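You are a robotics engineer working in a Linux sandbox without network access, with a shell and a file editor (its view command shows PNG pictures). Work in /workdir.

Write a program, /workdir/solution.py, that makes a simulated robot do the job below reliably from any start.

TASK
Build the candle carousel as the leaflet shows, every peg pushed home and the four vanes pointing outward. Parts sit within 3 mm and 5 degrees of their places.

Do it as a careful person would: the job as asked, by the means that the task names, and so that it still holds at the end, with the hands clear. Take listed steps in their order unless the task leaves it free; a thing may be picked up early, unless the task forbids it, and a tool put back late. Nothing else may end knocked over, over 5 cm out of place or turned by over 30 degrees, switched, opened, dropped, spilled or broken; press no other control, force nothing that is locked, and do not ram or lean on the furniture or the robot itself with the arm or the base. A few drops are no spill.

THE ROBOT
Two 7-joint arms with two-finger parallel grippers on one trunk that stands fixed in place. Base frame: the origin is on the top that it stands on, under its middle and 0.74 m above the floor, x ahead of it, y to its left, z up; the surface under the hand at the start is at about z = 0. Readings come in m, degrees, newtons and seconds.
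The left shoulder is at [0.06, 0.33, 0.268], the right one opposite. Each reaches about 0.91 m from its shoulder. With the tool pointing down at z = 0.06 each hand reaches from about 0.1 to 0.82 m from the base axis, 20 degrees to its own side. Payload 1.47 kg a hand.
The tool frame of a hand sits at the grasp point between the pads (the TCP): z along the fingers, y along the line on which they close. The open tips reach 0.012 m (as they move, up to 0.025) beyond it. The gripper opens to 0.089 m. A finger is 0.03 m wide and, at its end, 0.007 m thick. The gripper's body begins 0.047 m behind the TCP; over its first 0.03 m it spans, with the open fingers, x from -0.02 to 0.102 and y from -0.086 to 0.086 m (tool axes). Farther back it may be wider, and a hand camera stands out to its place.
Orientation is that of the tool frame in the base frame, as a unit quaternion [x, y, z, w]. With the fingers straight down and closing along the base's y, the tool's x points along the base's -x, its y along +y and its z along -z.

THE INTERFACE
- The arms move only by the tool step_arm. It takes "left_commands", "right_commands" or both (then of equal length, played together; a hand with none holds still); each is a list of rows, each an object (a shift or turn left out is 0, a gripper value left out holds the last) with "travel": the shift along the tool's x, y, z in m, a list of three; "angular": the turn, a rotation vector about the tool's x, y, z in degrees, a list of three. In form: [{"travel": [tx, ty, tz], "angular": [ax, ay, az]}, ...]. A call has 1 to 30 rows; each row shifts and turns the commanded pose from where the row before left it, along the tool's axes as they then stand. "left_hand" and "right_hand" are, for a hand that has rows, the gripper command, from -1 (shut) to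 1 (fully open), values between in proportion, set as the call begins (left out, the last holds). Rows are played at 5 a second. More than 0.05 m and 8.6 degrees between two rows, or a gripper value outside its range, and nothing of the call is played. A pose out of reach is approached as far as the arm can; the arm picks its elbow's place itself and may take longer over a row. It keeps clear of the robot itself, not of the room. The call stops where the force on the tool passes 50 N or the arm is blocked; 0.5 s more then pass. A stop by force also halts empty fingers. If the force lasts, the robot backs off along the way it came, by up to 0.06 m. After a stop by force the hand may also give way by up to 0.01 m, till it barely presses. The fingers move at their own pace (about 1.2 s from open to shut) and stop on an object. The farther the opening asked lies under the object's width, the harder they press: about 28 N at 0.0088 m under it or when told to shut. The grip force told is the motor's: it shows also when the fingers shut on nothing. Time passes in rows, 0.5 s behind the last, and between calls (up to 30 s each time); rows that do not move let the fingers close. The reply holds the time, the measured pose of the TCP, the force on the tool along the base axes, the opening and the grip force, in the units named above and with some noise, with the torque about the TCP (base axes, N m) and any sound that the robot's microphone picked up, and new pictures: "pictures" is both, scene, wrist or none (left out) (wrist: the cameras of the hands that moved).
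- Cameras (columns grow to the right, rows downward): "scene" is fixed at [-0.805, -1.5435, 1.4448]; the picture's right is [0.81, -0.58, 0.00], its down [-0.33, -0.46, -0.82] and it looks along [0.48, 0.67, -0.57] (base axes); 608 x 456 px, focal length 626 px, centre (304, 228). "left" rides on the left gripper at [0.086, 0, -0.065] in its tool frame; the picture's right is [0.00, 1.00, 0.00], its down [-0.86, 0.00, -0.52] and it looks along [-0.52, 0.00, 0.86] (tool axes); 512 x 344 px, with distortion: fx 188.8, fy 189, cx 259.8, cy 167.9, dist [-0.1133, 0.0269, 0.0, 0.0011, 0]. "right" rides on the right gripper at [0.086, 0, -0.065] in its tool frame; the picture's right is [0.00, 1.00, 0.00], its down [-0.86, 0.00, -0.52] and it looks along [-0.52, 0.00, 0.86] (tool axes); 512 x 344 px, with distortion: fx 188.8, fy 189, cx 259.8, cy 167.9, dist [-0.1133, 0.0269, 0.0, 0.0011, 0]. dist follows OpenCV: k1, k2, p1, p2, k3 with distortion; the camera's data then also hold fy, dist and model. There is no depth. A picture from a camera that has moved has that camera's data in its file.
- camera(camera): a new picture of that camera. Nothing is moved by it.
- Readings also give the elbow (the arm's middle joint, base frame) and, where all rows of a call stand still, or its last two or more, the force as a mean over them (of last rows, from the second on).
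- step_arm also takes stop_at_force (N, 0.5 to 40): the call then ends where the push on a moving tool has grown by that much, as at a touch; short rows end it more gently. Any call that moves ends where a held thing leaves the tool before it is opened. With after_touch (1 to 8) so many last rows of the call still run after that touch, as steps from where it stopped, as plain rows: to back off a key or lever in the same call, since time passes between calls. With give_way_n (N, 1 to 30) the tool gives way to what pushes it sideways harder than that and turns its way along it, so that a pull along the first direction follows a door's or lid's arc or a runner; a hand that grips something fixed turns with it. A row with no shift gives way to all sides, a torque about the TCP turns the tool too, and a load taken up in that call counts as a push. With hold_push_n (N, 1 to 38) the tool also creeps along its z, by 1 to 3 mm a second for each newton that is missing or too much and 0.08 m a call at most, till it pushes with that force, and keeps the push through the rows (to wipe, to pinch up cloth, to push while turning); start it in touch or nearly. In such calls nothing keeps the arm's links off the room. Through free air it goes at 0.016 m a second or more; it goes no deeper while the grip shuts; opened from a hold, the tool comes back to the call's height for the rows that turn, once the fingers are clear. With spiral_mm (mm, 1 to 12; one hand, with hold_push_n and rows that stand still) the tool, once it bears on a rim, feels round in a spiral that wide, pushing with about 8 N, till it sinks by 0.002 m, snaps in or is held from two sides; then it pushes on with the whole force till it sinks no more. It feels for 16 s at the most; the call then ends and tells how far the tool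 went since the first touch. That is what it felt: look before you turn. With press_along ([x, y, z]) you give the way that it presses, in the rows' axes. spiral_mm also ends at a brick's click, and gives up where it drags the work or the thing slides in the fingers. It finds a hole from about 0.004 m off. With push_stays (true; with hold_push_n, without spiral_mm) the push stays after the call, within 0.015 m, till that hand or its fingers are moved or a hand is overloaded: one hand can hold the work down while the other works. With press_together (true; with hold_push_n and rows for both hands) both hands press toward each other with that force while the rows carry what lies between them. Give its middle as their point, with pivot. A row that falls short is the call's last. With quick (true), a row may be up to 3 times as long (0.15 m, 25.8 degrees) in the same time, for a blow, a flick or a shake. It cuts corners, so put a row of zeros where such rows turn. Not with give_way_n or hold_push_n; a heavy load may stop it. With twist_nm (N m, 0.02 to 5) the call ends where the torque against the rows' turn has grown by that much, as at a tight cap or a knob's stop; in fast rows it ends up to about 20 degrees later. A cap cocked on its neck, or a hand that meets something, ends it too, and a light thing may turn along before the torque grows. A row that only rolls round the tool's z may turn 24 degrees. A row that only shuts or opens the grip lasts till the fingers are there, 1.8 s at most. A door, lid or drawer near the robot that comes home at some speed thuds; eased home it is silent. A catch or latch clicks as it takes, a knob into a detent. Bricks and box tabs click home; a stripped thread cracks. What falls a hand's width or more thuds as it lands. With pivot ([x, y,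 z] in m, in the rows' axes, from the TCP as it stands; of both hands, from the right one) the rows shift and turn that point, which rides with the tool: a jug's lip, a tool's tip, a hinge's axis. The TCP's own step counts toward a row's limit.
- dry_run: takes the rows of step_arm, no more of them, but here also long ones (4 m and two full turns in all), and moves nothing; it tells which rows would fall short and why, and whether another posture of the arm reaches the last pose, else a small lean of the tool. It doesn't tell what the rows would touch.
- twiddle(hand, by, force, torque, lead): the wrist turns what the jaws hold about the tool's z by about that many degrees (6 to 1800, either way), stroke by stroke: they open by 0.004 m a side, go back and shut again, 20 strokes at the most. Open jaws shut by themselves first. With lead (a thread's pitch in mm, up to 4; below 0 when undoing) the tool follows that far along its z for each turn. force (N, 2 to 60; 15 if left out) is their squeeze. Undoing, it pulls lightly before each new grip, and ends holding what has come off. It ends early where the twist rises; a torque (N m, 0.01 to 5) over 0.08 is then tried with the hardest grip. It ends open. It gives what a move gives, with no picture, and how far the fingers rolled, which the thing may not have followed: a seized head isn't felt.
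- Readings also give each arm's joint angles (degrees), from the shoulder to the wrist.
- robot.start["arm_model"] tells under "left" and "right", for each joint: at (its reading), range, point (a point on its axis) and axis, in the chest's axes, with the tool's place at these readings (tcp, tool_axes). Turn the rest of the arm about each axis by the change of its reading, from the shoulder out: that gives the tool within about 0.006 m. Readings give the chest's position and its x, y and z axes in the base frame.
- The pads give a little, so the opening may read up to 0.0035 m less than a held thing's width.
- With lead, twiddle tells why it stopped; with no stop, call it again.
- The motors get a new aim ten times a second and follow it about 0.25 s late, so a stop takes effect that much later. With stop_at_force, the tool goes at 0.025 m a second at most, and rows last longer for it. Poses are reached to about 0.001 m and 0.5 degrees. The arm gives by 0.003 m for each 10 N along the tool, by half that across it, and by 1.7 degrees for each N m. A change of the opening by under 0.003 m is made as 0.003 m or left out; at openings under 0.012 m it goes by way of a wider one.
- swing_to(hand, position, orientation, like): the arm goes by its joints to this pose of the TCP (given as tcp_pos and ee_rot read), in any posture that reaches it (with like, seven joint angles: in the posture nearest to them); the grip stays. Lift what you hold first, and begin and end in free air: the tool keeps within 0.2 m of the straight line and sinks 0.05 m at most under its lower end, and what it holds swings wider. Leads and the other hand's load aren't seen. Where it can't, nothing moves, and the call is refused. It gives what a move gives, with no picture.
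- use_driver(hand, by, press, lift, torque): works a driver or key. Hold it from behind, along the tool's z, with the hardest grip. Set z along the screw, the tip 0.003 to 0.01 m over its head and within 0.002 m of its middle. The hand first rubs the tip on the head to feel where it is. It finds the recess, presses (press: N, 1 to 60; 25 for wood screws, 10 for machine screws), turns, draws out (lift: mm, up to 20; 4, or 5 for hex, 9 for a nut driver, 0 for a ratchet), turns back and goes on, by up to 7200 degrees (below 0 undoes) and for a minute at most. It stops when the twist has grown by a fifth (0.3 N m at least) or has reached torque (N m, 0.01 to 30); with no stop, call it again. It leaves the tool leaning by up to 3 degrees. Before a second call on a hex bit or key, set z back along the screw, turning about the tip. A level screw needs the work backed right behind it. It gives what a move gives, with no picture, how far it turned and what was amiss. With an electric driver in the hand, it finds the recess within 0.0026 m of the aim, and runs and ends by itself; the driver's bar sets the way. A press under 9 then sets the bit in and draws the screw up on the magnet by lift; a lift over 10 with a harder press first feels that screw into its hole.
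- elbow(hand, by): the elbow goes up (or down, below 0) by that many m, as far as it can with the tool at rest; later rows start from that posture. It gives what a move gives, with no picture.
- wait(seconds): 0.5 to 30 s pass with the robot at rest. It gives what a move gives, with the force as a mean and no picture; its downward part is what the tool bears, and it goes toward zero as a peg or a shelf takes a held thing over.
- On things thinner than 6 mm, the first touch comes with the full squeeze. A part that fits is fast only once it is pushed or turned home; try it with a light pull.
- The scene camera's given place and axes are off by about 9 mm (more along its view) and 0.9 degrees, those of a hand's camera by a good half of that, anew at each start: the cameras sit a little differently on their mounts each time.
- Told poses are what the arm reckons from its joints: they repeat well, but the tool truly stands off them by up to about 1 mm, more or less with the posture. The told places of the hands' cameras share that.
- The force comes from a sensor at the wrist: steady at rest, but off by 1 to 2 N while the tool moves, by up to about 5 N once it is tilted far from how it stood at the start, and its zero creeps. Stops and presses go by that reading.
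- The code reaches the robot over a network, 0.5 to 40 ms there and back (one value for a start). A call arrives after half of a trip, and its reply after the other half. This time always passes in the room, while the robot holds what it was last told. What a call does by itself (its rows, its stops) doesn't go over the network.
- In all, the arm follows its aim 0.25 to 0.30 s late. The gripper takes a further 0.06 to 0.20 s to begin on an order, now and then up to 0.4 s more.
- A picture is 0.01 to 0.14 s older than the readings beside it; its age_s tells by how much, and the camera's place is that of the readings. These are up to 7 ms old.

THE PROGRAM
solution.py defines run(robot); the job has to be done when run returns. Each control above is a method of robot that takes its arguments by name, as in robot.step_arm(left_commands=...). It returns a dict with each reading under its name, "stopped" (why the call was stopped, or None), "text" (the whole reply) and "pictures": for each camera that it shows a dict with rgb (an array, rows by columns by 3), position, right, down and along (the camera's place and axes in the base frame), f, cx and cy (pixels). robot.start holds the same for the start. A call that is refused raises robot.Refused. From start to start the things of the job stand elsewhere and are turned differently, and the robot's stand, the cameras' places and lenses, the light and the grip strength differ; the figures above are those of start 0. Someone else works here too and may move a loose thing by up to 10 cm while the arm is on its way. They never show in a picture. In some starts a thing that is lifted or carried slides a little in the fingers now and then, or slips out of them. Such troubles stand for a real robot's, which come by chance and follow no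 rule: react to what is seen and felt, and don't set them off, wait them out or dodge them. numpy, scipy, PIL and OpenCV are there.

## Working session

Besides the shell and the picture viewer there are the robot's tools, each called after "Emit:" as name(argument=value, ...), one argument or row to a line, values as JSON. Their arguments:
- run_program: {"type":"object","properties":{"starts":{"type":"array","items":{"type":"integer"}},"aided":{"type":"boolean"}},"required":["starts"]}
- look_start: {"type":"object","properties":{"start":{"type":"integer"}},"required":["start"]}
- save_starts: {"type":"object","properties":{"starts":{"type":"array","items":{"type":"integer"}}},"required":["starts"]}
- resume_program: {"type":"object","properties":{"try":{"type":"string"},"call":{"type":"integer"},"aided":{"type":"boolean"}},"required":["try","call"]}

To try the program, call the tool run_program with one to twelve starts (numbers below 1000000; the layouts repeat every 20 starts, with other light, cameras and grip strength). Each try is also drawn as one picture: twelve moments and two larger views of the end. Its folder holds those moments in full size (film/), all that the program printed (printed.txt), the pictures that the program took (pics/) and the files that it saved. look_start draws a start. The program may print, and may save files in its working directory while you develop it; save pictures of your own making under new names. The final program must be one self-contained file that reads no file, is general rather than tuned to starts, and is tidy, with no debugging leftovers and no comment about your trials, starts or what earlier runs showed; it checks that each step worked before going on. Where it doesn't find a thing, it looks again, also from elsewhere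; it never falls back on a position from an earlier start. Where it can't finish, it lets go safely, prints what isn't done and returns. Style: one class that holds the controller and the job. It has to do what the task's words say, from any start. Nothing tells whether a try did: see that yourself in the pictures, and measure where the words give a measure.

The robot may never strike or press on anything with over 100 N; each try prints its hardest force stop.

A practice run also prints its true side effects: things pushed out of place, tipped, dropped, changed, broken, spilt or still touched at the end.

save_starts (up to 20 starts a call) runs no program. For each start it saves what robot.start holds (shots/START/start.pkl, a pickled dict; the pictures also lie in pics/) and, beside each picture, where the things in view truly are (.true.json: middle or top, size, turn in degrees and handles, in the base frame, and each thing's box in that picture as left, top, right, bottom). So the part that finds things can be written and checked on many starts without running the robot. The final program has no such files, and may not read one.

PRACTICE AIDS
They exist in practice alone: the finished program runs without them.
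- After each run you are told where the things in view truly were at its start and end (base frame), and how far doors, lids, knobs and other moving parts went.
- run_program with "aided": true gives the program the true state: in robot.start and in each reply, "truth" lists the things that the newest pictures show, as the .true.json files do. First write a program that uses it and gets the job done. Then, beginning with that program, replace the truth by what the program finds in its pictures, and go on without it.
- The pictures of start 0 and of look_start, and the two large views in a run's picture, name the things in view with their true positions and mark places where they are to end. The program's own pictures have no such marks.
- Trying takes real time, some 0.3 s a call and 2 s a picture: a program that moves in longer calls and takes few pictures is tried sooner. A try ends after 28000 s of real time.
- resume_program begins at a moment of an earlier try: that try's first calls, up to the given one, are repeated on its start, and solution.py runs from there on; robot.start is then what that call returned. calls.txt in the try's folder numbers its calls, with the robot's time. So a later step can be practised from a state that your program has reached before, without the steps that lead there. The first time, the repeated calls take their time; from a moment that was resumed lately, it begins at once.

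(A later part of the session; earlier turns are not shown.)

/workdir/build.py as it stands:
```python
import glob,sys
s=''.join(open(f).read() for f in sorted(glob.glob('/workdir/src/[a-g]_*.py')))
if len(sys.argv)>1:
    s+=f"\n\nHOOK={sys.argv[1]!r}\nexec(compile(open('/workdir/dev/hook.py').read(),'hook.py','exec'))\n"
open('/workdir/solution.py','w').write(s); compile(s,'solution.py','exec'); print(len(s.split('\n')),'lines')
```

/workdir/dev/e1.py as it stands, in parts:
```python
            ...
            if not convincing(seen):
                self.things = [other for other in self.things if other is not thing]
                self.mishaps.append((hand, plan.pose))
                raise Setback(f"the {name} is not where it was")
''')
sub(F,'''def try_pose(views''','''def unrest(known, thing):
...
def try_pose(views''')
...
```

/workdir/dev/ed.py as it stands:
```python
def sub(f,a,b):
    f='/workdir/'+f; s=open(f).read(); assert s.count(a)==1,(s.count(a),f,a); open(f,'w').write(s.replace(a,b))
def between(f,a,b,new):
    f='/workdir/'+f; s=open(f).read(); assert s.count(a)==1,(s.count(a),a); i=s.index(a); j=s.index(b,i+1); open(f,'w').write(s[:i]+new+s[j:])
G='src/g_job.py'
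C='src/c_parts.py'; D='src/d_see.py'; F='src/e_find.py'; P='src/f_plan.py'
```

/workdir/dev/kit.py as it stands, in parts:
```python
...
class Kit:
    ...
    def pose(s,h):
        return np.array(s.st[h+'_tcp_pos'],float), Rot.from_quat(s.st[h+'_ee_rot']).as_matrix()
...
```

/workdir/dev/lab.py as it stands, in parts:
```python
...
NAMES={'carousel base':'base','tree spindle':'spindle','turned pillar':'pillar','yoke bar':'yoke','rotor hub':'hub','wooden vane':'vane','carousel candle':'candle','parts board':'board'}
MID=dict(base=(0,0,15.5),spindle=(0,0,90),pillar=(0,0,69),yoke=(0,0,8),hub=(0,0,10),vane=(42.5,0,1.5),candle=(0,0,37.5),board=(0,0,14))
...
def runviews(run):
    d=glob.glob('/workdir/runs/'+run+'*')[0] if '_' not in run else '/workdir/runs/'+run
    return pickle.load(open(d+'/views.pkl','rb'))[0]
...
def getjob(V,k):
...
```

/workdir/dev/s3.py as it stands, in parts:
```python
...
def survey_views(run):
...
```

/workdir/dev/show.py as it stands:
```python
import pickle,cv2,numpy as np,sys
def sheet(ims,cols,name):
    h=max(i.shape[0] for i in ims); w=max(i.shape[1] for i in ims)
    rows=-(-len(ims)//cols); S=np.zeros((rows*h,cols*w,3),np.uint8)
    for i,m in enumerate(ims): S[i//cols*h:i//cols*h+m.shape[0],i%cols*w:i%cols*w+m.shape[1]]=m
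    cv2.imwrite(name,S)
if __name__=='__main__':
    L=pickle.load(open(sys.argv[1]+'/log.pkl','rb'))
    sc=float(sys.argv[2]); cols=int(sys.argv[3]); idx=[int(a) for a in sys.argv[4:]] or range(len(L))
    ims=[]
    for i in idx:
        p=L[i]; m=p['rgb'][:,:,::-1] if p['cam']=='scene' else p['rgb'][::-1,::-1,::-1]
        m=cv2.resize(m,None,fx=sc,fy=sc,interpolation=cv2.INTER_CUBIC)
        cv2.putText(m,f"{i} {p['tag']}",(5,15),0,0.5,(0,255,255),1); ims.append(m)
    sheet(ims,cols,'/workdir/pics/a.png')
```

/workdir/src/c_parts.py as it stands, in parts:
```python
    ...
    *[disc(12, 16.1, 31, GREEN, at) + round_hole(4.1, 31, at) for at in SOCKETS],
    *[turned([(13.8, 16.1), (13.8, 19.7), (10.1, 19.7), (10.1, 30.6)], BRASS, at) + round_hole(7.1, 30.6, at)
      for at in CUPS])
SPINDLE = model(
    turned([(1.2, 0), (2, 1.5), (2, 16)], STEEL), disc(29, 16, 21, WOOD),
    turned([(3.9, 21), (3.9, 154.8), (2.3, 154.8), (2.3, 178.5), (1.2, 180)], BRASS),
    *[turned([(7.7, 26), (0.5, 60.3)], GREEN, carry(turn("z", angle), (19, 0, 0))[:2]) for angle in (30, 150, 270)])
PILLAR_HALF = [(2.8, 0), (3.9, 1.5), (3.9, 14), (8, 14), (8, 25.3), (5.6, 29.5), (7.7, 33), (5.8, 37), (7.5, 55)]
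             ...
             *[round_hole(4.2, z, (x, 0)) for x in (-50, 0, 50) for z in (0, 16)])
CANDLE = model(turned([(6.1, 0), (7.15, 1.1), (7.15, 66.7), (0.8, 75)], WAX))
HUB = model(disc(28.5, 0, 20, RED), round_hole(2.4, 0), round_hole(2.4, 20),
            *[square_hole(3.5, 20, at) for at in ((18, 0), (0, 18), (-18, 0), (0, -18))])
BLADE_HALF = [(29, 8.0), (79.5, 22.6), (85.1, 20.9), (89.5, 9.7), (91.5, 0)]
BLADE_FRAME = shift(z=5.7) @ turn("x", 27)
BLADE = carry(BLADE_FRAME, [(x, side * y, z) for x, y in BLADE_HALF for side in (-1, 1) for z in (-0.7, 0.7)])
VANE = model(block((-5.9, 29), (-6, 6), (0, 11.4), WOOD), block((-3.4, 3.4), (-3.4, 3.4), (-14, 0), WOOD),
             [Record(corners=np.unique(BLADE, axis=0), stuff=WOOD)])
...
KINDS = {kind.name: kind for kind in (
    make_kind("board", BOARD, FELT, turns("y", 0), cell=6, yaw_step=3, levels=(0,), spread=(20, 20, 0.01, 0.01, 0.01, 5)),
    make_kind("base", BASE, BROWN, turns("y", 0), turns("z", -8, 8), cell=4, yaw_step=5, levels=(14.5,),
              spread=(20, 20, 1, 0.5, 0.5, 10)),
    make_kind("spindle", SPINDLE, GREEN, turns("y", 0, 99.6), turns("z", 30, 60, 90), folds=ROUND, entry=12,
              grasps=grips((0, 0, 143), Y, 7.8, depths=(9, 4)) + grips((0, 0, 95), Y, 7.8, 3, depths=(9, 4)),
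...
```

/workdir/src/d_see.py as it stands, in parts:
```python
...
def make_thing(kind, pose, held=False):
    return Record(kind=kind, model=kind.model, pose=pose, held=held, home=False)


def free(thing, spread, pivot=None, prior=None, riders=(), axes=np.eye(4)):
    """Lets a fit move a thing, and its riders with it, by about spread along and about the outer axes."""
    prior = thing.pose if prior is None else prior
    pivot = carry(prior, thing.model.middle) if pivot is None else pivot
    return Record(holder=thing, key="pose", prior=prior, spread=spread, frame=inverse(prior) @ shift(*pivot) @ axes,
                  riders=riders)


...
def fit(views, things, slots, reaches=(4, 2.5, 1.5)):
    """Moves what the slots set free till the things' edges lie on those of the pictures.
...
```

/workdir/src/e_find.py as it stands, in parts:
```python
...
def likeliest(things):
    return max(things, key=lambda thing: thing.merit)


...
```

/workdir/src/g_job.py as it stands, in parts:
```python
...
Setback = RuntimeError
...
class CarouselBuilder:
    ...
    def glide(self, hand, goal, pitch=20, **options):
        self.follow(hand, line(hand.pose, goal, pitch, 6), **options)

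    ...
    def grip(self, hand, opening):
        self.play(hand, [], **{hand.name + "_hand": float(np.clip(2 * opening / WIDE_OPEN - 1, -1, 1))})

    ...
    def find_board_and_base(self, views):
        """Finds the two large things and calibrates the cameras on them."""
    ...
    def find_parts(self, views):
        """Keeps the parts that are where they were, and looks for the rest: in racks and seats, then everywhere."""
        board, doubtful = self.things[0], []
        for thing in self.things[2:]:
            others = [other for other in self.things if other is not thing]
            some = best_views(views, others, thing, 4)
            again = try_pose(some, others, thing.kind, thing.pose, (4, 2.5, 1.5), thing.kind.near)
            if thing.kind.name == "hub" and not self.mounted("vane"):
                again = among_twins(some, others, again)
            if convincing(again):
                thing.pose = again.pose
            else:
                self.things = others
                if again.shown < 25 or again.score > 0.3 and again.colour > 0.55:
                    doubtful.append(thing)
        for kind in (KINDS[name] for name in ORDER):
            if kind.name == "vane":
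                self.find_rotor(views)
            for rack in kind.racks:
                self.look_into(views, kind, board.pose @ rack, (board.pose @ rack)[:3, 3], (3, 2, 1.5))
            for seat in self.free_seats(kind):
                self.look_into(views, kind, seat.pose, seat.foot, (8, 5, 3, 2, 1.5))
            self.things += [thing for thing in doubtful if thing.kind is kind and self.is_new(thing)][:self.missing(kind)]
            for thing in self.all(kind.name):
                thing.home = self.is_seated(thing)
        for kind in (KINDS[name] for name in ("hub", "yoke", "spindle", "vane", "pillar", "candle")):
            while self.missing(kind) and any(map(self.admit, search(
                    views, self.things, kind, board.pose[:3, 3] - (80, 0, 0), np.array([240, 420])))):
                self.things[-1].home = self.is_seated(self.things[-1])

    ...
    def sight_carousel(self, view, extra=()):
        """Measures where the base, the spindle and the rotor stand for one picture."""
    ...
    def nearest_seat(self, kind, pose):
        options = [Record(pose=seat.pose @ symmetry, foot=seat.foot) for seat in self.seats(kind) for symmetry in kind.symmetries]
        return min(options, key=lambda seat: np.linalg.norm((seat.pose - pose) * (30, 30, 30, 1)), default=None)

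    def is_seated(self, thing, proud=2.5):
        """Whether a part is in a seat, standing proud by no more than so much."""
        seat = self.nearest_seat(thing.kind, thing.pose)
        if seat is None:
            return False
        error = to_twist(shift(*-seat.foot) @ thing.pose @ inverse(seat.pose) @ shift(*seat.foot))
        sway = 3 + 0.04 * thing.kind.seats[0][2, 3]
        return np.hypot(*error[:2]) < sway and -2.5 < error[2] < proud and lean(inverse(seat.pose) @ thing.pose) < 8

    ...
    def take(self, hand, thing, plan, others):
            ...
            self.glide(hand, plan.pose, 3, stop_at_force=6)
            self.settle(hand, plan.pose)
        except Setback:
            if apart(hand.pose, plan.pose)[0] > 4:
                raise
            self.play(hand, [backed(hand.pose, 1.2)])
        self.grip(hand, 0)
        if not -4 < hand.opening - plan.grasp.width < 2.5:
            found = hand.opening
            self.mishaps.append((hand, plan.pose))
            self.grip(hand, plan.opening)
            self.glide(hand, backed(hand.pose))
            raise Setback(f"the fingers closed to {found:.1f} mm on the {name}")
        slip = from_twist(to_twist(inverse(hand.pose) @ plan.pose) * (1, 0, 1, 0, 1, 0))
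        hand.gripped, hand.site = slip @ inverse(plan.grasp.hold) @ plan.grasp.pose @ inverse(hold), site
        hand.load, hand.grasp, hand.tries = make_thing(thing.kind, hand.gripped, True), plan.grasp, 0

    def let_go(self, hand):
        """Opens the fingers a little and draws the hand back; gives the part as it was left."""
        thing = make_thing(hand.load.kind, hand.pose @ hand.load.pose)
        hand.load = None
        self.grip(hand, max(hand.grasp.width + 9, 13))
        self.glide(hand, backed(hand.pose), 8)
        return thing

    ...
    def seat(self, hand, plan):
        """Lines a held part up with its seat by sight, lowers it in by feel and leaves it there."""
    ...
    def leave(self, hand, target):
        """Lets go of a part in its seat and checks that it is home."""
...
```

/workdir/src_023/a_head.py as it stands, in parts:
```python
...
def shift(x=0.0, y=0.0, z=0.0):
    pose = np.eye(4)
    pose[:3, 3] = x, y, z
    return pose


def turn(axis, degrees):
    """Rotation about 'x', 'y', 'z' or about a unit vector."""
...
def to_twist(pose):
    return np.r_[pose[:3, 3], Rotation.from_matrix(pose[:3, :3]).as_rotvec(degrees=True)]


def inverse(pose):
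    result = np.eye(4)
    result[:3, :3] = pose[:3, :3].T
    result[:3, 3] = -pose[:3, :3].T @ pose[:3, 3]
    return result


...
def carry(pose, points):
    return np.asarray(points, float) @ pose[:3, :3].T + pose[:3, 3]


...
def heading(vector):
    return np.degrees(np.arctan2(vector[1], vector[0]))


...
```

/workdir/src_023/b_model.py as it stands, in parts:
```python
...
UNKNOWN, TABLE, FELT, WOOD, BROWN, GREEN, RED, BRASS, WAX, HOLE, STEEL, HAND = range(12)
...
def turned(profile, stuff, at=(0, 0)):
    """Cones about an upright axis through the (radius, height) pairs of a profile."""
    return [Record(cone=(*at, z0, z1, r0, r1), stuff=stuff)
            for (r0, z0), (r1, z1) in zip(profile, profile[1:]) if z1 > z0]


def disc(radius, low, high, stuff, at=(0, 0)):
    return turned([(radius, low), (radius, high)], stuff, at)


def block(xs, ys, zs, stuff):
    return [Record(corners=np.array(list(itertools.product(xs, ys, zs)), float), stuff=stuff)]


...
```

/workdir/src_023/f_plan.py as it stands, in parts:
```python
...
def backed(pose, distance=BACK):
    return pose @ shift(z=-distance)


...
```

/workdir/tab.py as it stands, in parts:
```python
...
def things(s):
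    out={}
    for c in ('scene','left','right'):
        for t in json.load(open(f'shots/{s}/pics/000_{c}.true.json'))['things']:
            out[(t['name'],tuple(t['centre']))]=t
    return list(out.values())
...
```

```bash
cd /workdir/dev; cat > e3.py <<'E'
from ed import *
sub(C,'turned([(6.1, 0), (7.15, 1.1), (7.15, 66.7), (0.8, 75)], WAX)','turned([(6.0, 0), (7.08, 1.1), (7.08, 66.8), (1.0, 75)], WAX)')
sub(C,'[(29, 8.0), (79.5, 22.6), (85.1, 20.9), (89.5, 9.7), (91.5, 0)]','[(29, 7.85), (79.5, 22.4), (85.0, 20.7), (89.4, 9.6), (91.4, 0)]')
sub(C,'disc(29, 16, 21, WOOD)','disc(28.8, 16, 21, WOOD)')
sub(C,'[(7.7, 26), (0.5, 60.3)]','[(8.1, 26), (0.6, 60.3)]')
sub(C,'disc(28.5, 0, 20, RED)','disc(28.7, 0, 20, RED)')
sub(C,'[(13.8, 16.1), (13.8, 19.7),','[(14.2, 16.1), (14.2, 19.7),')
sub(C,'block((-5.9, 29), (-6, 6), (0, 11.4), WOOD)','block((-5.9, 29), (-5.9, 5.9), (0, 11.3), WOOD)')
E
python3 e3.py; cat > g1.py <<'E'
# bias of held and seated parts against the truth
from lab import *
import lab,re
runs=sys.argv[2:]
for run in runs:
  V=runviews(run); res=[]
  for kind in sys.argv[1].split(','):
    a,b,c,c2=[],[],[],[]
    for k,d in enumerate(V[:-1]):
        s=d['state']; h=s['hands'][d['hand']]; prev=V[k-1]['state']['hands'][d['hand']] if k else h
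        held=h['load'] and h['load']['kind']==kind
        left=not h['load'] and prev['load'] and prev['load']['kind']==kind and V[k-1]['hand']==d['hand'] and s['things'][-1]['kind']==kind
        if not(held or left): continue
        j,hand,v=getjob(V,k); TR=[x for x in d['truth'] or [] if NAMES.get(x['name'])==kind]
        if not TR: continue
        if held:
            t=make_thing(KINDS[kind],hand.gripped,True); site=carry(hand.gripped,hand.site); dw=turn("y", heading(-hand.pose[2, 2::-2]))
            fit([v], j.things+[t],[free(t,(0.8,0.5,6,1,6,1),site,hand.gripped,axes=dw)],(7,4,2.5,1.5)); pose=hand.pose@t.pose
        else:
            t=j.things[-1]; seat=j.nearest_seat(t.kind,t.pose); t.pose=seat.pose
            fit([v], j.things, [free(t, (1, 1, 5, 4, 4, 10), seat.foot, seat.pose)], (8, 5, 3, 2, 1.5)); pose=t.pose
        p=carry(pose,MID[kind]); e=min((p-1000*np.array(x['centre']) for x in TR),key=np.linalg.norm)
        if np.linalg.norm(e)<8: (a if held else b).append(e[2]); (c if held else c2).append(t.score)
    if a and b: res.append('%s h %.1f±%.1f (%.2f) s %.1f..%.1f (%.2f)'%(kind,np.mean(a),np.std(a),min(c),min(b),max(b),min(c2)))
  print(run[-3:],' | '.join(res),flush=True)
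E
K=spindle,pillar,yoke,candle,hub,vane; (timeout 550 python3 g1.py $K 022_start200 022_start202 022_start203 022_start204 022_start208  > /tmp/a.txt &) ; timeout 550 python3 g1.py $K 022_start209 022_start212 022_start213 022_start216 022_start217; sleep 10; cat /tmp/a.txt
```

```text
209 spindle h 1.1±0.5 (0.75) s -0.2..-0.2 (0.80) | pillar h 1.2±0.8 (0.66) s 1.1..1.7 (0.76) | yoke h 2.1±0.2 (0.82) s 1.7..1.7 (0.84) | candle h 1.5±0.6 (0.64) s 0.3..1.4 (0.78) | hub h 1.8±0.1 (0.78) s 1.5..1.5 (0.81) | vane h 0.5±0.5 (0.62) s 0.7..3.2 (0.66)
212 spindle h 1.1±0.2 (0.75) s 0.4..0.4 (0.77) | pillar h 1.5±0.4 (0.59) s 1.2..2.0 (0.77) | yoke h 1.7±0.1 (0.81) s 1.4..1.4 (0.80) | candle h 0.7±0.6 (0.66) s 0.7..1.7 (0.77) | hub h 2.2±0.4 (0.90) s 2.0..2.0 (0.90)
213 spindle h 1.2±0.1 (0.71) s 0.6..0.6 (0.74) | pillar h 1.2±0.2 (0.58) s -0.2..1.2 (0.71) | yoke h 1.7±0.1 (0.77) s 2.0..2.0 (0.79) | candle h 2.0±0.7 (0.55) s 0.3..1.3 (0.76) | hub h 2.4±0.3 (0.80) s 2.2..2.2 (0.87)
216 spindle h 1.7±0.3 (0.76) s -0.3..-0.3 (0.80) | pillar h 1.0±0.2 (0.65) s 0.4..2.2 (0.77) | yoke h 1.4±0.4 (0.83) s 1.6..1.6 (0.83) | candle h 1.4±0.6 (0.56) s -0.5..1.0 (0.79) | hub h 2.6±0.1 (0.86) s 2.3..2.3 (0.86) | vane h 1.5±0.4 (0.58) s 1.2..4.2 (0.61)
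217 spindle h 2.1±0.1 (0.79) s 1.1..1.1 (0.84) | pillar h 1.4±0.3 (0.69) s 1.5..1.6 (0.80) | yoke h 1.7±0.2 (0.85) s 1.9..1.9 (0.86) | candle h 1.3±0.6 (0.62) s 0.4..1.0 (0.78) | hub h 2.3±0.2 (0.79) s 2.0..2.0 (0.87) | vane h 1.6±0.9 (0.48) s 2.0..3.3 (0.78)
200 spindle h 1.0±0.1 (0.81) s 1.0..1.0 (0.84) | pillar h 1.4±0.4 (0.64) s 1.7..1.7 (0.82) | yoke h 1.6±0.0 (0.83) s 1.5..1.5 (0.85) | candle h 1.7±0.4 (0.70) s 0.9..1.7 (0.79) | hub h 2.1±0.0 (0.89) s 1.4..1.4 (0.89) | vane h 1.1±0.9 (0.65) s 0.7..2.8 (0.72)
202 spindle h 0.9±0.2 (0.75) s 0.3..0.3 (0.84) | pillar h 0.8±0.2 (0.68) s 0.0..1.7 (0.76) | yoke h 1.3±0.1 (0.84) s 1.3..1.3 (0.84) | candle h 1.3±0.5 (0.60) s -0.1..0.7 (0.76) | hub h 1.8±0.3 (0.87) s 1.0..1.0 (0.89) | vane h 1.0±0.8 (0.67) s 0.9..2.9 (0.70)
203 spindle h 1.3±0.3 (0.79) s 0.7..0.7 (0.82) | pillar h 1.5±0.3 (0.64) s 1.3..1.8 (0.78) | yoke h 1.9±0.4 (0.83) s 1.2..1.2 (0.83) | candle h 1.8±0.5 (0.63) s 0.5..1.1 (0.77) | hub h 2.3±0.2 (0.87) s 1.9..1.9 (0.88) | vane h 1.6±0.2 (0.61) s 1.7..3.5 (0.70)
204 spindle h 0.8±0.1 (0.82) s -0.2..-0.2 (0.87) | pillar h 1.2±0.3 (0.68) s -1.2..1.2 (0.79) | yoke h 1.7±0.0 (0.86) s 1.2..1.2 (0.88) | candle h 0.8±0.6 (0.68) s -0.6..0.1 (0.81) | hub h 1.4±0.1 (0.87) s 1.3..1.3 (0.90) | vane h 1.0±0.8 (0.62) s 1.6..3.2 (0.67)
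208 spindle h 0.9±1.0 (0.69) s 0.2..0.2 (0.79) | pillar h 1.0±0.4 (0.57) s -1.0..1.9 (0.72) | yoke h 1.9±0.2 (0.77) s 1.6..1.6 (0.72) | candle h 1.6±0.5 (0.56) s -0.0..1.5 (0.73) | hub h 2.7±0.1 (0.88) s 2.7..2.7 (0.89) | vane h 1.4±2.3 (0.50) s 1.8..4.3 (0.77)
```

```bash
cd /workdir/dev; cat > g2.py <<'E'
# what leave() measures, with the calibration redone
from s3 import *
for run in sys.argv[1:]:
    V=runviews(run); j0,views,_=survey_views(run); j0.find_board_and_base(views); res={}
    old=[h['mount'] for h in V[9]['state']['hands']]
    print(run[-3:],'mount change',*[to_twist(inverse(o)@h.mount)[:3].round(1) for o,h in zip(old,j0.hands)],'base z %.1f'%j0.things[1].pose[2,3],end=' ')
    for k,d in enumerate(V[:-1]):
        s=d['state']; h=s['hands'][d['hand']]; prev=V[k-1]['state']['hands'][d['hand']] if k else h
        if not(not h['load'] and prev['load'] and V[k-1]['hand']==d['hand'] and s['things'][-1]['kind']==prev['load']['kind'] and d['tool'][2,3]>100 and V[k-1]['tool'][2,3]<d['tool'][2,3]+20 and not s['things'][-1]['home']): continue
        j,hand,v=getjob(V,k); hand.mount=j0.hands[d['hand']].mount; t=j.things[-1]
        if not j.is_seated(t,8): continue
        j.things[1].surveyed[2,3]=j0.things[1].pose[2,3]
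        j.sight_carousel(v); seat=j.nearest_seat(t.kind,t.pose)
        fit([v], j.things, [free(t, (1, 1, 5, 4, 4, 10), seat.foot, seat.pose)], (8, 5, 3, 2, 1.5))
        seat=j.nearest_seat(t.kind,t.pose)
        e=to_twist(shift(*-seat.foot) @ t.pose @ inverse(seat.pose) @ shift(*seat.foot)); res.setdefault(t.kind.name,[]).append('%.1f'%e[2])
    print(' | '.join(k[:3]+' '+' '.join(v) for k,v in res.items()),flush=True)
E
(timeout 550 python3 g2.py 022_start200 022_start202 022_start203 022_start204 022_start208  > /tmp/a.txt &) ; timeout 550 python3 g2.py 022_start209 022_start212 022_start213 022_start216 022_start217; sleep 10; cat /tmp/a.txt
```

```text
209 mount change [-0.   0.1  0.6] [ 0.2 -0.   0.6] base z 12.0 spi -0.3 | pil 1.1 0.8 | yok 1.1 | can -0.0 1.0 0.2 1.0 | hub 0.7 | van 1.0 0.2 0.3 0.4
212 mount change [-0.1  0.1  0.5] [0.1 0.  0.6] base z 12.1 spi 0.5 | pil 0.9 1.5 | yok 1.3 | can 0.6 1.5 1.1 0.6 | hub 1.5
213 mount change [-0.1 -0.1  0.7] [-0.1 -0.1  0.6] base z 12.0 spi -0.3 | pil 0.9 -1.1 | yok 1.3 | can -0.1 0.8 0.7 0.8 0.7 -0.0 | hub 1.9
216 mount change [-0.  -0.   0.5] [0.1 0.  0.9] base z 12.2 spi -0.4 | pil 0.2 1.4 | yok 1.5 | can -0.1 -0.0 0.3 0.1 | hub 1.3 | van 1.2 0.9 0.1 0.9
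217 mount change [ 0.  -0.1  0.4] [ 0.1 -0.1  0.4] base z 12.2 spi 0.2 | pil 1.0 0.6 | yok 1.1 | can -0.0 0.2 -0.1 -0.1 | hub 1.6 | van 1.6 1.3 1.0
200 mount change [ 0.  -0.   0.4] [ 0.  -0.1  0.5] base z 12.1 spi 0.6 | pil 1.1 1.2 | yok 1.3 | can 0.5 1.3 0.6 0.9 | hub 0.9 | van 0.8 0.4 -0.0 0.7
202 mount change [0.  0.  0.5] [0.1 0.  0.6] base z 12.1 spi -0.0 | pil 1.6 -0.0 | yok 1.0 | can 1.1 -0.2 -0.2 0.5 | hub 0.4 | van 0.7 0.6 0.5 0.4
203 mount change [0.1 0.3 0.6] [0.  0.  0.6] base z 12.0 spi 0.4 | pil 1.2 1.4 | yok 1.1 | can 0.1 0.7 0.6 0.6 | hub 1.5 | van 1.3 1.5 1.4 0.7
204 mount change [0.  0.1 0.4] [ 0.1 -0.1  0.5] base z 11.8 spi -0.2 | pil -1.4 1.1 | yok 1.2 | can -0.4 0.0 0.0 -0.4 | hub 1.2 | van 1.2 -1.6 2.2 0.9
208 mount change [-0.2  0.1  0.8] [ 0.1 -0.2  0.7] base z 11.9 spi 0.1 | pil 0.9 -1.8 | yok 1.3 | can -0.7 1.3 0.3 0.3 | hub 1.7 | van 1.7 1.3
```

```bash
cd /workdir/dev; cat > e4.py <<'E'
from ed import *
sub(G,'proud=2.5','proud=3.2')
sub(G,'''            again = try_pose(some, others, thing.kind, thing.pose, (4, 2.5, 1.5), thing.kind.near)
''','''            again = try_pose(some, others, thing.kind, thing.pose, (4, 2.5, 1.5), thing.kind.near)
            if not thing.home:
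                again = likeliest([again, try_pose(some, others, thing.kind, thing.pose)])
''')
sub(G,'''                self.things = [other for other in self.things if other is not thing]
                self.mishaps.append((hand, plan.pose))
                raise Setback(f"the {name} is not where it was")
''','''                raise self.missed(hand, thing, plan, f"the {name} is not where it was")
''')
sub(G,'''            found = hand.opening
            self.mishaps.append((hand, plan.pose))
            self.grip(hand, plan.opening)
            self.glide(hand, backed(hand.pose))
            raise Setback(f"the fingers closed to {found:.1f} mm on the {name}")
''','''            setback = self.missed(hand, thing, plan, f"the fingers closed to {hand.opening:.1f} mm on the {name}")
            self.grip(hand, plan.opening)
            self.glide(hand, backed(hand.pose))
            raise setback
''')
sub(G,'''    def let_go(self, hand):''','''    def missed(self, hand, thing, plan, why):
        """The setback of a failed grasp.  The part is forgotten, so that it is searched for anew."""
        self.things = [other for other in self.things if other is not thing]
        self.mishaps.append((hand, plan.pose))
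        return Setback(why)

    def let_go(self, hand):''')
E
python3 e4.py; cd ..; python3 build.py most=8
```

```text
1807 lines
```

Emit:
run_program(
  starts=[208,212,213,217,202,204,302,304,305,307],
  aided=true,
)

```text
start 208: the program ran to its end; ended at 1473 s after 969 calls; force stops 0; side effects: none; picture: runs/025_start208/film.png
truly, at the start (base frame, m): carousel base middle [0.325, 0.025, 0.028], turned -90.0 degrees; tree spindle middle [0.337, 0.185, 0.102], turned 12.0 degrees; turned pillar middle [0.365, 0.24, 0.082], turned -90.0 degrees; turned pillar middle [0.365, 0.295, 0.082], turned -90.0 degrees; yoke bar middle [0.445, 0.215, 0.02], turned -90.0 degrees; rotor hub middle [0.44, -0.09, 0.022], turned -90.0 degrees; wooden vane middle [0.227, -0.255, 0.018], turned -171.0 degrees; wooden vane middle [0.325, -0.203, 0.028], turned -90.0 degrees; wooden vane middle [0.385, -0.203, 0.028], turned -90.0 degrees; wooden vane middle [0.445, -0.203, 0.028], turned -90.0 degrees; carousel candle middle [0.28, 0.165, 0.05], turned -90.0 degrees; carousel candle middle [0.28, 0.21, 0.05], turned -90.0 degrees; carousel candle middle [0.28, 0.255, 0.05], turned -90.0 degrees; carousel candle middle [0.28, 0.3, 0.05], turned -90.0 degrees; leaflet middle [0.606, -0.143, 0.133], turned -91.0 degrees; parts board middle [0.34, 0.025, 0.014], turned -90.0 degrees
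truly, at the end (base frame, m): carousel base middle [0.325, 0.025, 0.028], turned -90.0 degrees; tree spindle middle [0.325, 0.025, 0.118], turned -16.0 degrees; turned pillar middle [0.325, -0.025, 0.098], turned -90.0 degrees; turned pillar middle [0.325, 0.075, 0.098], turned 15.0 degrees; yoke bar middle [0.325, 0.025, 0.161], turned 90.0 degrees; rotor hub middle [0.325, 0.025, 0.193], turned 45.0 degrees; wooden vane middle [0.368, 0.067, 0.203], turned 45.0 degrees; wooden vane middle [0.282, 0.068, 0.203], turned 135.0 degrees; wooden vane middle [0.282, -0.018, 0.203], turned -135.0 degrees; wooden vane middle [0.368, -0.018, 0.203], turned -45.0 degrees; carousel candle middle [0.273, 0.068, 0.066], turned 5.0 degrees; carousel candle middle [0.377, 0.068, 0.066], turned -151.0 degrees; carousel candle middle [0.273, -0.019, 0.066], turned 149.0 degrees; carousel candle middle [0.377, -0.019, 0.066], turned -72.0 degrees
Setback: the left arm: stopped in row 6 (left hand): the force on the tool changed by as much as was asked; the commanded pose now lies on the row's line, as far along as the tool got.
Setback: the candle is not seen in the fingers.
The carousel is built.

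start 212: the program ran to its end; ended at 1367 s after 966 calls; force stops 0; side effects: none; picture: runs/025_start212/film.png
truly, at the start (base frame, m): carousel base middle [0.325, 0.025, 0.028], turned -90.0 degrees; tree spindle middle [0.356, 0.183, 0.102], turned -176.0 degrees; turned pillar middle [0.365, 0.24, 0.082], turned -90.0 degrees; turned pillar middle [0.365, 0.295, 0.082], turned -90.0 degrees; yoke bar middle [0.465, 0.134, 0.02], turned 94.0 degrees; rotor hub middle [0.44, -0.09, 0.022], turned -90.0 degrees; wooden vane middle [0.18, -0.245, 0.018], turned 139.0 degrees; wooden vane middle [0.324, -0.115, 0.024], turned -180.0 degrees; wooden vane middle [0.385, -0.203, 0.028], turned -90.0 degrees; wooden vane middle [0.445, -0.203, 0.028], turned -90.0 degrees; carousel candle middle [0.28, 0.165, 0.05], turned -90.0 degrees; carousel candle middle [0.28, 0.21, 0.05], turned -90.0 degrees; carousel candle middle [0.28, 0.255, 0.05], turned -90.0 degrees; carousel candle middle [0.28, 0.3, 0.05], turned -90.0 degrees; leaflet middle [0.6, -0.175, 0.133], turned -90.0 degrees; yellow t-shirt middle [0.624, 0.186, 0.035], its own corners (two of the hem, then the upper outer ends) [[0.648, 0.126, 0.001], [0.601, 0.177, 0.001], [0.635, 0.292, 0.001], [0.663, 0.21, 0.001]], the middle of its top edge [0.645, 0.202, 0.077], 17% lying open
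truly, at the end (base frame, m): carousel base middle [0.325, 0.025, 0.028], turned -90.0 degrees; tree spindle middle [0.326, 0.025, 0.118], turned 150.0 degrees; turned pillar middle [0.325, 0.075, 0.098], turned 0.0 degrees; yoke bar middle [0.325, 0.025, 0.161], turned 90.0 degrees; rotor hub middle [0.326, 0.025, 0.193], turned 136.0 degrees; wooden vane middle [0.369, 0.068, 0.202], turned 46.0 degrees; wooden vane middle [0.283, 0.067, 0.203], turned 136.0 degrees; wooden vane middle [0.284, -0.019, 0.203], turned -134.0 degrees; wooden vane middle [0.37, -0.018, 0.203], turned -44.0 degrees; carousel candle middle [0.377, 0.069, 0.066], turned 180.0 degrees; carousel candle middle [0.273, -0.019, 0.066], turned -150.0 degrees; carousel candle middle [0.273, 0.068, 0.066], turned 120.0 degrees; carousel candle middle [0.378, -0.019, 0.066], turned -60.0 degrees
Setback: the vane is not seen in the fingers.
The carousel is built.

start 213: the program ran to its end; ended at 1118 s after 792 calls; force stops 0; side effects: none; picture: runs/025_start213/film.png
truly, at the start (base frame, m): carousel base middle [0.282, 0.02, 0.028], turned -98.0 degrees; tree spindle middle [0.347, 0.169, 0.102], turned -26.0 degrees; turned pillar middle [0.365, 0.24, 0.082], turned -90.0 degrees; turned pillar middle [0.365, 0.295, 0.082], turned -90.0 degrees; yoke bar middle [0.445, 0.215, 0.02], turned -90.0 degrees; rotor hub middle [0.453, 0.052, 0.022], turned 9.0 degrees; wooden vane middle [0.216, -0.23, 0.017], turned -156.0 degrees; wooden vane middle [0.269, -0.134, 0.024], turned -161.0 degrees; wooden vane middle [0.385, -0.203, 0.028], turned -90.0 degrees; wooden vane middle [0.445, -0.203, 0.028], turned -90.0 degrees; carousel candle middle [0.28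, 0.165, 0.05], turned -90.0 degrees; carousel candle middle [0.28, 0.21, 0.05], turned -90.0 degrees; carousel candle middle [0.28, 0.255, 0.05], turned -90.0 degrees; carousel candle middle [0.28, 0.3, 0.05], turned -90.0 degrees; yellow t-shirt middle [0.624, 0.186, 0.035], its own corners (two of the hem, then the upper outer ends) [[0.648, 0.126, 0.001], [0.601, 0.177, 0.001], [0.635, 0.292, 0.001], [0.663, 0.21, 0.001]], the middle of its top edge [0.645, 0.202, 0.077], 17% lying open; parts board middle [0.34, 0.025, 0.014], turned -90.0 degrees
truly, at the end (base frame, m): carousel base middle [0.282, 0.02, 0.028], turned -98.0 degrees; tree spindle middle [0.282, 0.02, 0.118], turned -55.0 degrees; turned pillar middle [0.275, -0.03, 0.098], turned -98.0 degrees; turned pillar middle [0.289, 0.069, 0.098], turned -9.0 degrees; yoke bar middle [0.282, 0.02, 0.161], turned -98.0 degrees; rotor hub middle [0.282, 0.02, 0.193], turned 128.0 degrees; wooden vane middle [0.32, -0.028, 0.203], turned -52.0 degrees; wooden vane middle [0.244, 0.067, 0.203], turned 128.0 degrees; wooden vane middle [0.235, -0.018, 0.203], turned -142.0 degrees; wooden vane middle [0.33, 0.058, 0.202], turned 38.0 degrees; carousel candle middle [0.224, -0.017, 0.066], turned 7.0 degrees; carousel candle middle [0.34, 0.056, 0.066], turned -38.0 degrees; carousel candle middle [0.236, 0.07, 0.066], turned 127.0 degrees; carousel candle middle [0.328, -0.03, 0.066], turned -83.0 degrees
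The carousel is built.

start 217: the program ran to its end; ended at 1965 s after 1347 calls; force stops 0; side effects: none; picture: runs/025_start217/film.png
truly, at the start (base frame, m): carousel base middle [0.25, -0.091, 0.028], turned -94.0 degrees; tree spindle middle [0.286, 0.122, 0.102], turned -110.0 degrees; turned pillar middle [0.315, 0.19, 0.082], turned -90.0 degrees; turned pillar middle [0.315, 0.245, 0.082], turned -90.0 degrees; yoke bar middle [0.395, 0.165, 0.02], turned -90.0 degrees; rotor hub middle [0.407, -0.048, 0.022], turned 91.0 degrees; wooden vane middle [0.185, -0.283, 0.024], turned 121.0 degrees; wooden vane middle [0.275, -0.253, 0.028], turned -90.0 degrees; wooden vane middle [0.335, -0.253, 0.028], turned -90.0 degrees; wooden vane middle [0.415, -0.231, 0.024], turned 83.0 degrees; carousel candle middle [0.23, 0.115, 0.05], turned -90.0 degrees; carousel candle middle [0.23, 0.16, 0.05], turned -90.0 degrees; carousel candle middle [0.23, 0.205, 0.05], turned -90.0 degrees; carousel candle middle [0.23, 0.25, 0.05], turned -90.0 degrees; leaflet middle [0.55, -0.225, 0.133], turned -90.0 degrees; parts board middle [0.29, -0.025, 0.014], turned -90.0 degrees
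truly, at the end (base frame, m): carousel base middle [0.25, -0.091, 0.028], turned -94.0 degrees; tree spindle middle [0.25, -0.091, 0.118], turned -140.0 degrees; turned pillar middle [0.253, -0.041, 0.098], turned 26.0 degrees; turned pillar middle [0.246, -0.141, 0.098], turned -154.0 degrees; yoke bar middle [0.25, -0.091, 0.161], turned -94.0 degrees; rotor hub middle [0.249, -0.091, 0.193], turned -49.0 degrees; wooden vane middle [0.204, -0.13, 0.203], turned -139.0 degrees; wooden vane middle [0.209, -0.045, 0.202], turned 131.0 degrees; wooden vane middle [0.355, -0.096, 0.03], turned -165.0 degrees; wooden vane middle [0.295, -0.05, 0.203], turned 41.0 degrees; carousel candle middle [0.195, -0.131, 0.066], turned -154.0 degrees; carousel candle middle [0.305, -0.051, 0.066], turned -19.0 degrees; carousel candle middle [0.299, -0.138, 0.066], turned 18.0 degrees; carousel candle middle [0.201, -0.044, 0.066], turned 116.0 degrees
Setback: the vane is not home.
Setback: no vane is in sight that a hand can take.
Setback: no vane is in sight that a hand can take.
Setback: no vane is in sight that a hand can take.
Setback: no vane is in sight that a hand can take.
Setback: no vane is in sight that a hand can take.
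Setback: the vane had to be put down.
Setback: the vane is not home.
Not done: vane.

start 202: the program ran to its end; ended at 1167 s after 797 calls; force stops 0; side effects: none; picture: runs/025_start202/film.png
truly, at the start (base frame, m): carousel base middle [0.294, -0.014, 0.028], turned -77.0 degrees; tree spindle middle [0.37, 0.165, 0.102], turned -90.0 degrees; turned pillar middle [0.365, 0.24, 0.082], turned -90.0 degrees; turned pillar middle [0.365, 0.295, 0.082], turned -90.0 degrees; yoke bar middle [0.445, 0.215, 0.02], turned -90.0 degrees; rotor hub middle [0.44, -0.09, 0.022], turned -90.0 degrees; wooden vane middle [0.194, -0.232, 0.012], turned -49.0 degrees; wooden vane middle [0.325, -0.203, 0.028], turned -90.0 degrees; wooden vane middle [0.385, -0.203, 0.028], turned -90.0 degrees; wooden vane middle [0.445, -0.203, 0.028], turned -90.0 degrees; carousel candle middle [0.28, 0.165, 0.05], turned -90.0 degrees; carousel candle middle [0.28, 0.21, 0.05], turned -90.0 degrees; carousel candle middle [0.28, 0.255, 0.05], turned -90.0 degrees; carousel candle middle [0.28, 0.3, 0.05], turned -90.0 degrees; yellow t-shirt middle [0.624, 0.186, 0.035], its own corners (two of the hem, then the upper outer ends) [[0.648, 0.126, 0.001], [0.601, 0.177, 0.001], [0.635, 0.292, 0.001], [0.663, 0.211, 0.001]], the middle of its top edge [0.645, 0.202, 0.077], 17% lying open; parts board middle [0.34, 0.025, 0.014], turned -90.0 degrees
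truly, at the end (base frame, m): carousel base middle [0.294, -0.014, 0.028], turned -77.0 degrees; tree spindle middle [0.294, -0.014, 0.118], turned -122.0 degrees; turned pillar middle [0.305, -0.063, 0.098], turned -92.0 degrees; turned pillar middle [0.283, 0.035, 0.098], turned -3.0 degrees; yoke bar middle [0.295, -0.014, 0.161], turned -77.0 degrees; rotor hub middle [0.294, -0.014, 0.193], turned 147.0 degrees; wooden vane middle [0.327, 0.037, 0.203], turned 57.0 degrees; wooden vane middle [0.243, 0.018, 0.203], turned 147.0 degrees; wooden vane middle [0.262, -0.066, 0.203], turned -123.0 degrees; wooden vane middle [0.346, -0.047, 0.202], turned -33.0 degrees; carousel candle middle [0.335, 0.04, 0.066], turned -17.0 degrees; carousel candle middle [0.253, -0.068, 0.066], turned 163.0 degrees; carousel candle middle [0.233, 0.017, 0.066], turned 135.0 degrees; carousel candle middle [0.355, -0.045, 0.066], turned -62.0 degrees
The carousel is built.

start 204: the program ran to its end; ended at 1236 s after 875 calls; force stops 0; side effects: none; picture: runs/025_start204/film.png
truly, at the start (base frame, m): carousel base middle [0.325, 0.025, 0.028], turned -90.0 degrees; tree spindle middle [0.37, 0.165, 0.102], turned -90.0 degrees; turned pillar middle [0.365, 0.24, 0.082], turned -90.0 degrees; turned pillar middle [0.365, 0.295, 0.082], turned -90.0 degrees; yoke bar middle [0.46, 0.182, 0.02], turned 75.0 degrees; rotor hub middle [0.44, -0.09, 0.022], turned -90.0 degrees; wooden vane middle [0.162, -0.206, 0.017], turned 171.0 degrees; wooden vane middle [0.325, -0.203, 0.028], turned -90.0 degrees; wooden vane middle [0.385, -0.203, 0.028], turned -90.0 degrees; wooden vane middle [0.339, -0.12, 0.024], turned -174.0 degrees; carousel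 candle middle [0.28, 0.165, 0.05], turned -90.0 degrees; carousel candle middle [0.28, 0.21, 0.05], turned -90.0 degrees; carousel candle middle [0.28, 0.255, 0.05], turned -90.0 degrees; carousel candle middle [0.28, 0.3, 0.05], turned -90.0 degrees; leaflet middle [0.6, -0.175, 0.133], turned -90.0 degrees; yellow t-shirt middle [0.624, 0.186, 0.035], its own corners (two of the hem, then the upper outer ends) [[0.648, 0.126, 0.001], [0.601, 0.177, 0.001], [0.635, 0.292, 0.001], [0.663, 0.21, 0.001]], the middle of its top edge [0.645, 0.202, 0.077], 17% lying open
truly, at the end (base frame, m): carousel base middle [0.325, 0.025, 0.028], turned -90.0 degrees; tree spindle middle [0.326, 0.025, 0.118], turned -120.0 degrees; turned pillar middle [0.325, -0.025, 0.098], turned -104.0 degrees; turned pillar middle [0.325, 0.075, 0.098], turned 0.0 degrees; yoke bar middle [0.325, 0.025, 0.161], turned 90.0 degrees; rotor hub middle [0.326, 0.025, 0.193], turned 136.0 degrees; wooden vane middle [0.369, 0.068, 0.202], turned 46.0 degrees; wooden vane middle [0.284, -0.019, 0.204], turned -134.0 degrees; wooden vane middle [0.37, -0.017, 0.203], turned -45.0 degrees; wooden vane middle [0.283, 0.068, 0.203], turned 136.0 degrees; carousel candle middle [0.273, -0.019, 0.066], turned 15.0 degrees; carousel candle middle [0.377, 0.069, 0.066], turned 29.0 degrees; carousel candle middle [0.273, 0.068, 0.066], turned 135.0 degrees; carousel candle middle [0.377, -0.019, 0.066], turned -60.0 degrees
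The carousel is built.

start 302: the program ran to its end; ended at 1376 s after 1005 calls; force stops 0; side effects: none; picture: runs/025_start302/film.png
truly, at the start (base frame, m): carousel base middle [0.294, -0.014, 0.028], turned -77.0 degrees; tree spindle middle [0.37, 0.165, 0.102], turned -90.0 degrees; turned pillar middle [0.365, 0.24, 0.082], turned -90.0 degrees; turned pillar middle [0.365, 0.295, 0.082], turned -90.0 degrees; yoke bar middle [0.445, 0.215, 0.02], turned -90.0 degrees; rotor hub middle [0.44, -0.09, 0.022], turned -90.0 degrees; wooden vane middle [0.194, -0.232, 0.012], turned -49.0 degrees; wooden vane middle [0.325, -0.203, 0.028], turned -90.0 degrees; wooden vane middle [0.385, -0.203, 0.028], turned -90.0 degrees; wooden vane middle [0.445, -0.203, 0.028], turned -90.0 degrees; carousel candle middle [0.28, 0.165, 0.05], turned -90.0 degrees; carousel candle middle [0.28, 0.21, 0.05], turned -90.0 degrees; carousel candle middle [0.28, 0.255, 0.05], turned -90.0 degrees; carousel candle middle [0.28, 0.3, 0.05], turned -90.0 degrees; leaflet middle [0.603, -0.166, 0.133], turned -90.0 degrees; yellow t-shirt middle [0.624, 0.186, 0.035], its own corners (two of the hem, then the upper outer ends) [[0.648, 0.126, 0.001], [0.601, 0.177, 0.001], [0.635, 0.292, 0.001], [0.663, 0.21, 0.001]], the middle of its top edge [0.645, 0.202, 0.077], 17% lying open
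truly, at the end (base frame, m): carousel base middle [0.294, -0.014, 0.028], turned -77.0 degrees; tree spindle middle [0.294, -0.014, 0.118], turned -122.0 degrees; turned pillar middle [0.283, 0.034, 0.098], turned -2.0 degrees; yoke bar middle [0.294, -0.014, 0.161], turned 103.0 degrees; wooden vane middle [0.243, 0.019, 0.203], turned 147.0 degrees; wooden vane middle [0.261, -0.065, 0.203], turned -123.0 degrees; carousel candle middle [0.253, -0.068, 0.066], turned 34.0 degrees; carousel candle middle [0.234, 0.017, 0.066], turned 129.0 degrees; carousel candle middle [0.336, 0.04, 0.066], turned -149.0 degrees; carousel candle middle [0.355, -0.046, 0.066], turned -109.0 degrees
Setback: the left arm: stopped in row 4 (left hand): the held thing left the tool; the commanded pose is now the measured one.
The carousel is built.

start 304: the program ran to its end; ended at 1289 s after 918 calls; force stops 0; side effects: none; picture: runs/025_start304/film.png
truly, at the start (base frame, m): carousel base middle [0.325, 0.025, 0.028], turned -90.0 degrees; tree spindle middle [0.37, 0.165, 0.102], turned -90.0 degrees; turned pillar middle [0.365, 0.24, 0.082], turned -90.0 degrees; turned pillar middle [0.365, 0.295, 0.082], turned -90.0 degrees; yoke bar middle [0.46, 0.182, 0.02], turned 75.0 degrees; rotor hub middle [0.44, -0.09, 0.022], turned -90.0 degrees; wooden vane middle [0.162, -0.206, 0.017], turned 171.0 degrees; wooden vane middle [0.325, -0.203, 0.028], turned -90.0 degrees; wooden vane middle [0.385, -0.203, 0.028], turned -90.0 degrees; wooden vane middle [0.339, -0.12, 0.024], turned -174.0 degrees; carousel candle middle [0.28, 0.165, 0.05], turned -90.0 degrees; carousel candle middle [0.28, 0.21, 0.05], turned -90.0 degrees;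 carousel candle middle [0.28, 0.255, 0.05], turned -90.0 degrees; carousel candle middle [0.28, 0.3, 0.05], turned -90.0 degrees; leaflet middle [0.6, -0.175, 0.133], turned -90.0 degrees; yellow t-shirt middle [0.624, 0.186, 0.035], its own corners (two of the hem, then the upper outer ends) [[0.648, 0.126, 0.001], [0.601, 0.177, 0.001], [0.635, 0.292, 0.001], [0.663, 0.21, 0.001]], the middle of its top edge [0.645, 0.202, 0.077], 17% lying open
truly, at the end (base frame, m): carousel base middle [0.325, 0.025, 0.028], turned -90.0 degrees; tree spindle middle [0.325, 0.025, 0.118], turned -120.0 degrees; turned pillar middle [0.325, -0.025, 0.098], turned -105.0 degrees; turned pillar middle [0.325, 0.075, 0.098], turned 0.0 degrees; yoke bar middle [0.325, 0.025, 0.161], turned -90.0 degrees; rotor hub middle [0.325, 0.025, 0.193], turned 136.0 degrees; wooden vane middle [0.368, 0.068, 0.203], turned 46.0 degrees; wooden vane middle [0.283, -0.019, 0.203], turned -134.0 degrees; wooden vane middle [0.369, -0.018, 0.203], turned -44.0 degrees; wooden vane middle [0.282, 0.067, 0.203], turned 136.0 degrees; carousel candle middle [0.273, -0.019, 0.066], turned 20.0 degrees; carousel candle middle [0.377, 0.069, 0.066], turned -172.0 degrees; carousel candle middle [0.273, 0.068, 0.066], turned 136.0 degrees; carousel candle middle [0.378, -0.019, 0.066], turned -90.0 degrees
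Setback: the left arm: stopped in row 5 (left hand): the force on the tool changed by as much as was asked; the commanded pose now lies on the row's line, as far along as the tool got.
The carousel is built.

start 305: the program ran to its end; ended at 1322 s after 907 calls; force stops 0; side effects: none; picture: runs/025_start305/film.png
truly, at the start (base frame, m): carousel base middle [0.325, 0.025, 0.028], turned -90.0 degrees; tree spindle middle [0.37, 0.165, 0.102], turned -90.0 degrees; turned pillar middle [0.365, 0.24, 0.082], turned -90.0 degrees; turned pillar middle [0.365, 0.295, 0.082], turned -90.0 degrees; yoke bar middle [0.445, 0.215, 0.02], turned -90.0 degrees; rotor hub middle [0.44, -0.09, 0.022], turned -90.0 degrees; wooden vane middle [0.134, -0.174, 0.011], turned 141.0 degrees; wooden vane middle [0.325, -0.203, 0.028], turned -90.0 degrees; wooden vane middle [0.385, -0.203, 0.028], turned -90.0 degrees; wooden vane middle [0.445, -0.203, 0.028], turned -90.0 degrees; carousel candle middle [0.28, 0.165, 0.05], turned -90.0 degrees; carousel candle middle [0.28, 0.21, 0.05], turned -90.0 degrees; carousel candle middle [0.28, 0.255, 0.05], turned -90.0 degrees; carousel candle middle [0.28, 0.3, 0.05], turned -90.0 degrees; yellow t-shirt middle [0.624, 0.186, 0.035], its own corners (two of the hem, then the upper outer ends) [[0.648, 0.126, 0.001], [0.601, 0.177, 0.001], [0.635, 0.292, 0.001], [0.663, 0.211, 0.001]], the middle of its top edge [0.645, 0.202, 0.077], 17% lying open; leaflet middle [0.6, -0.175, 0.133], turned -90.0 degrees
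truly, at the end (base frame, m): carousel base middle [0.325, 0.025, 0.028], turned -90.0 degrees; tree spindle middle [0.325, 0.025, 0.118], turned -120.0 degrees; turned pillar middle [0.325, -0.025, 0.098], turned -104.0 degrees; turned pillar middle [0.325, 0.075, 0.098], turned 0.0 degrees; yoke bar middle [0.325, 0.025, 0.161], turned -90.0 degrees; rotor hub middle [0.325, 0.025, 0.193], turned 134.0 degrees; wooden vane middle [0.368, 0.068, 0.203], turned 44.0 degrees; wooden vane middle [0.282, 0.069, 0.203], turned 134.0 degrees; wooden vane middle [0.281, -0.017, 0.203], turned -136.0 degrees; wooden vane middle [0.367, -0.018, 0.203], turned -46.0 degrees; carousel candle middle [0.273, 0.069, 0.066], turned -130.0 degrees; carousel candle middle [0.273, -0.019, 0.066], turned -129.0 degrees; carousel candle middle [0.377, 0.069, 0.066], turned 61.0 degrees
Setback: the left arm: stopped in row 4 (left hand): the held thing left the tool; the commanded pose is now the measured one.
Setback: the left arm: stopped in row 5 (left hand): the held thing left the tool; the commanded pose is now the measured one.
The carousel is built.

start 307: the program ran to its end; ended at 1202 s after 814 calls; force stops 0; side effects: none; picture: runs/025_start307/film.png
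truly, at the start (base frame, m): carousel base middle [0.276, 0.013, 0.028], turned -35.0 degrees; tree spindle middle [0.345, 0.183, 0.102], turned -97.0 degrees; turned pillar middle [0.365, 0.24, 0.082], turned -90.0 degrees; turned pillar middle [0.365, 0.295, 0.082], turned -90.0 degrees; yoke bar middle [0.431, 0.244, 0.02], turned 78.0 degrees; rotor hub middle [0.44, -0.09, 0.022], turned -90.0 degrees; wooden vane middle [0.202, -0.21, 0.015], turned -63.0 degrees; wooden vane middle [0.325, -0.203, 0.028], turned -90.0 degrees; wooden vane middle [0.385, -0.203, 0.028], turned -90.0 degrees; wooden vane middle [0.445, -0.203, 0.028], turned -90.0 degrees; carousel candle middle [0.28, 0.165, 0.05], turned -90.0 degrees; carousel candle middle [0.28, 0.21, 0.05], turned -90.0 degrees; carousel candle middle [0.28, 0.255, 0.05], turned -90.0 degrees; carousel candle middle [0.28, 0.3, 0.05], turned -90.0 degrees; leaflet middle [0.6, -0.175, 0.133], turned -90.0 degrees; parts board middle [0.34, 0.025, 0.014], turned -90.0 degrees
truly, at the end (base frame, m): carousel base middle [0.276, 0.013, 0.028], turned -35.0 degrees; tree spindle middle [0.276, 0.013, 0.118], turned -136.0 degrees; turned pillar middle [0.317, -0.016, 0.098], turned -35.0 degrees; turned pillar middle [0.235, 0.042, 0.098], turned 85.0 degrees; yoke bar middle [0.276, 0.013, 0.161], turned 145.0 degrees; rotor hub middle [0.276, 0.013, 0.193], turned -171.0 degrees; wooden vane middle [0.216, 0.003, 0.203], turned -171.0 degrees; wooden vane middle [0.266, 0.073, 0.203], turned 99.0 degrees; wooden vane middle [0.336, 0.023, 0.203], turned 9.0 degrees; wooden vane middle [0.286, -0.047, 0.203], turned -81.0 degrees; carousel candle middle [0.21, -0.005, 0.066], turned 175.0 degrees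; carousel candle middle [0.342, 0.03, 0.066], turned -5.0 degrees; carousel candle middle [0.27, 0.081, 0.066], turned 39.0 degrees; carousel candle middle [0.282, -0.055, 0.066], turned 174.0 degrees
The carousel is built.
```

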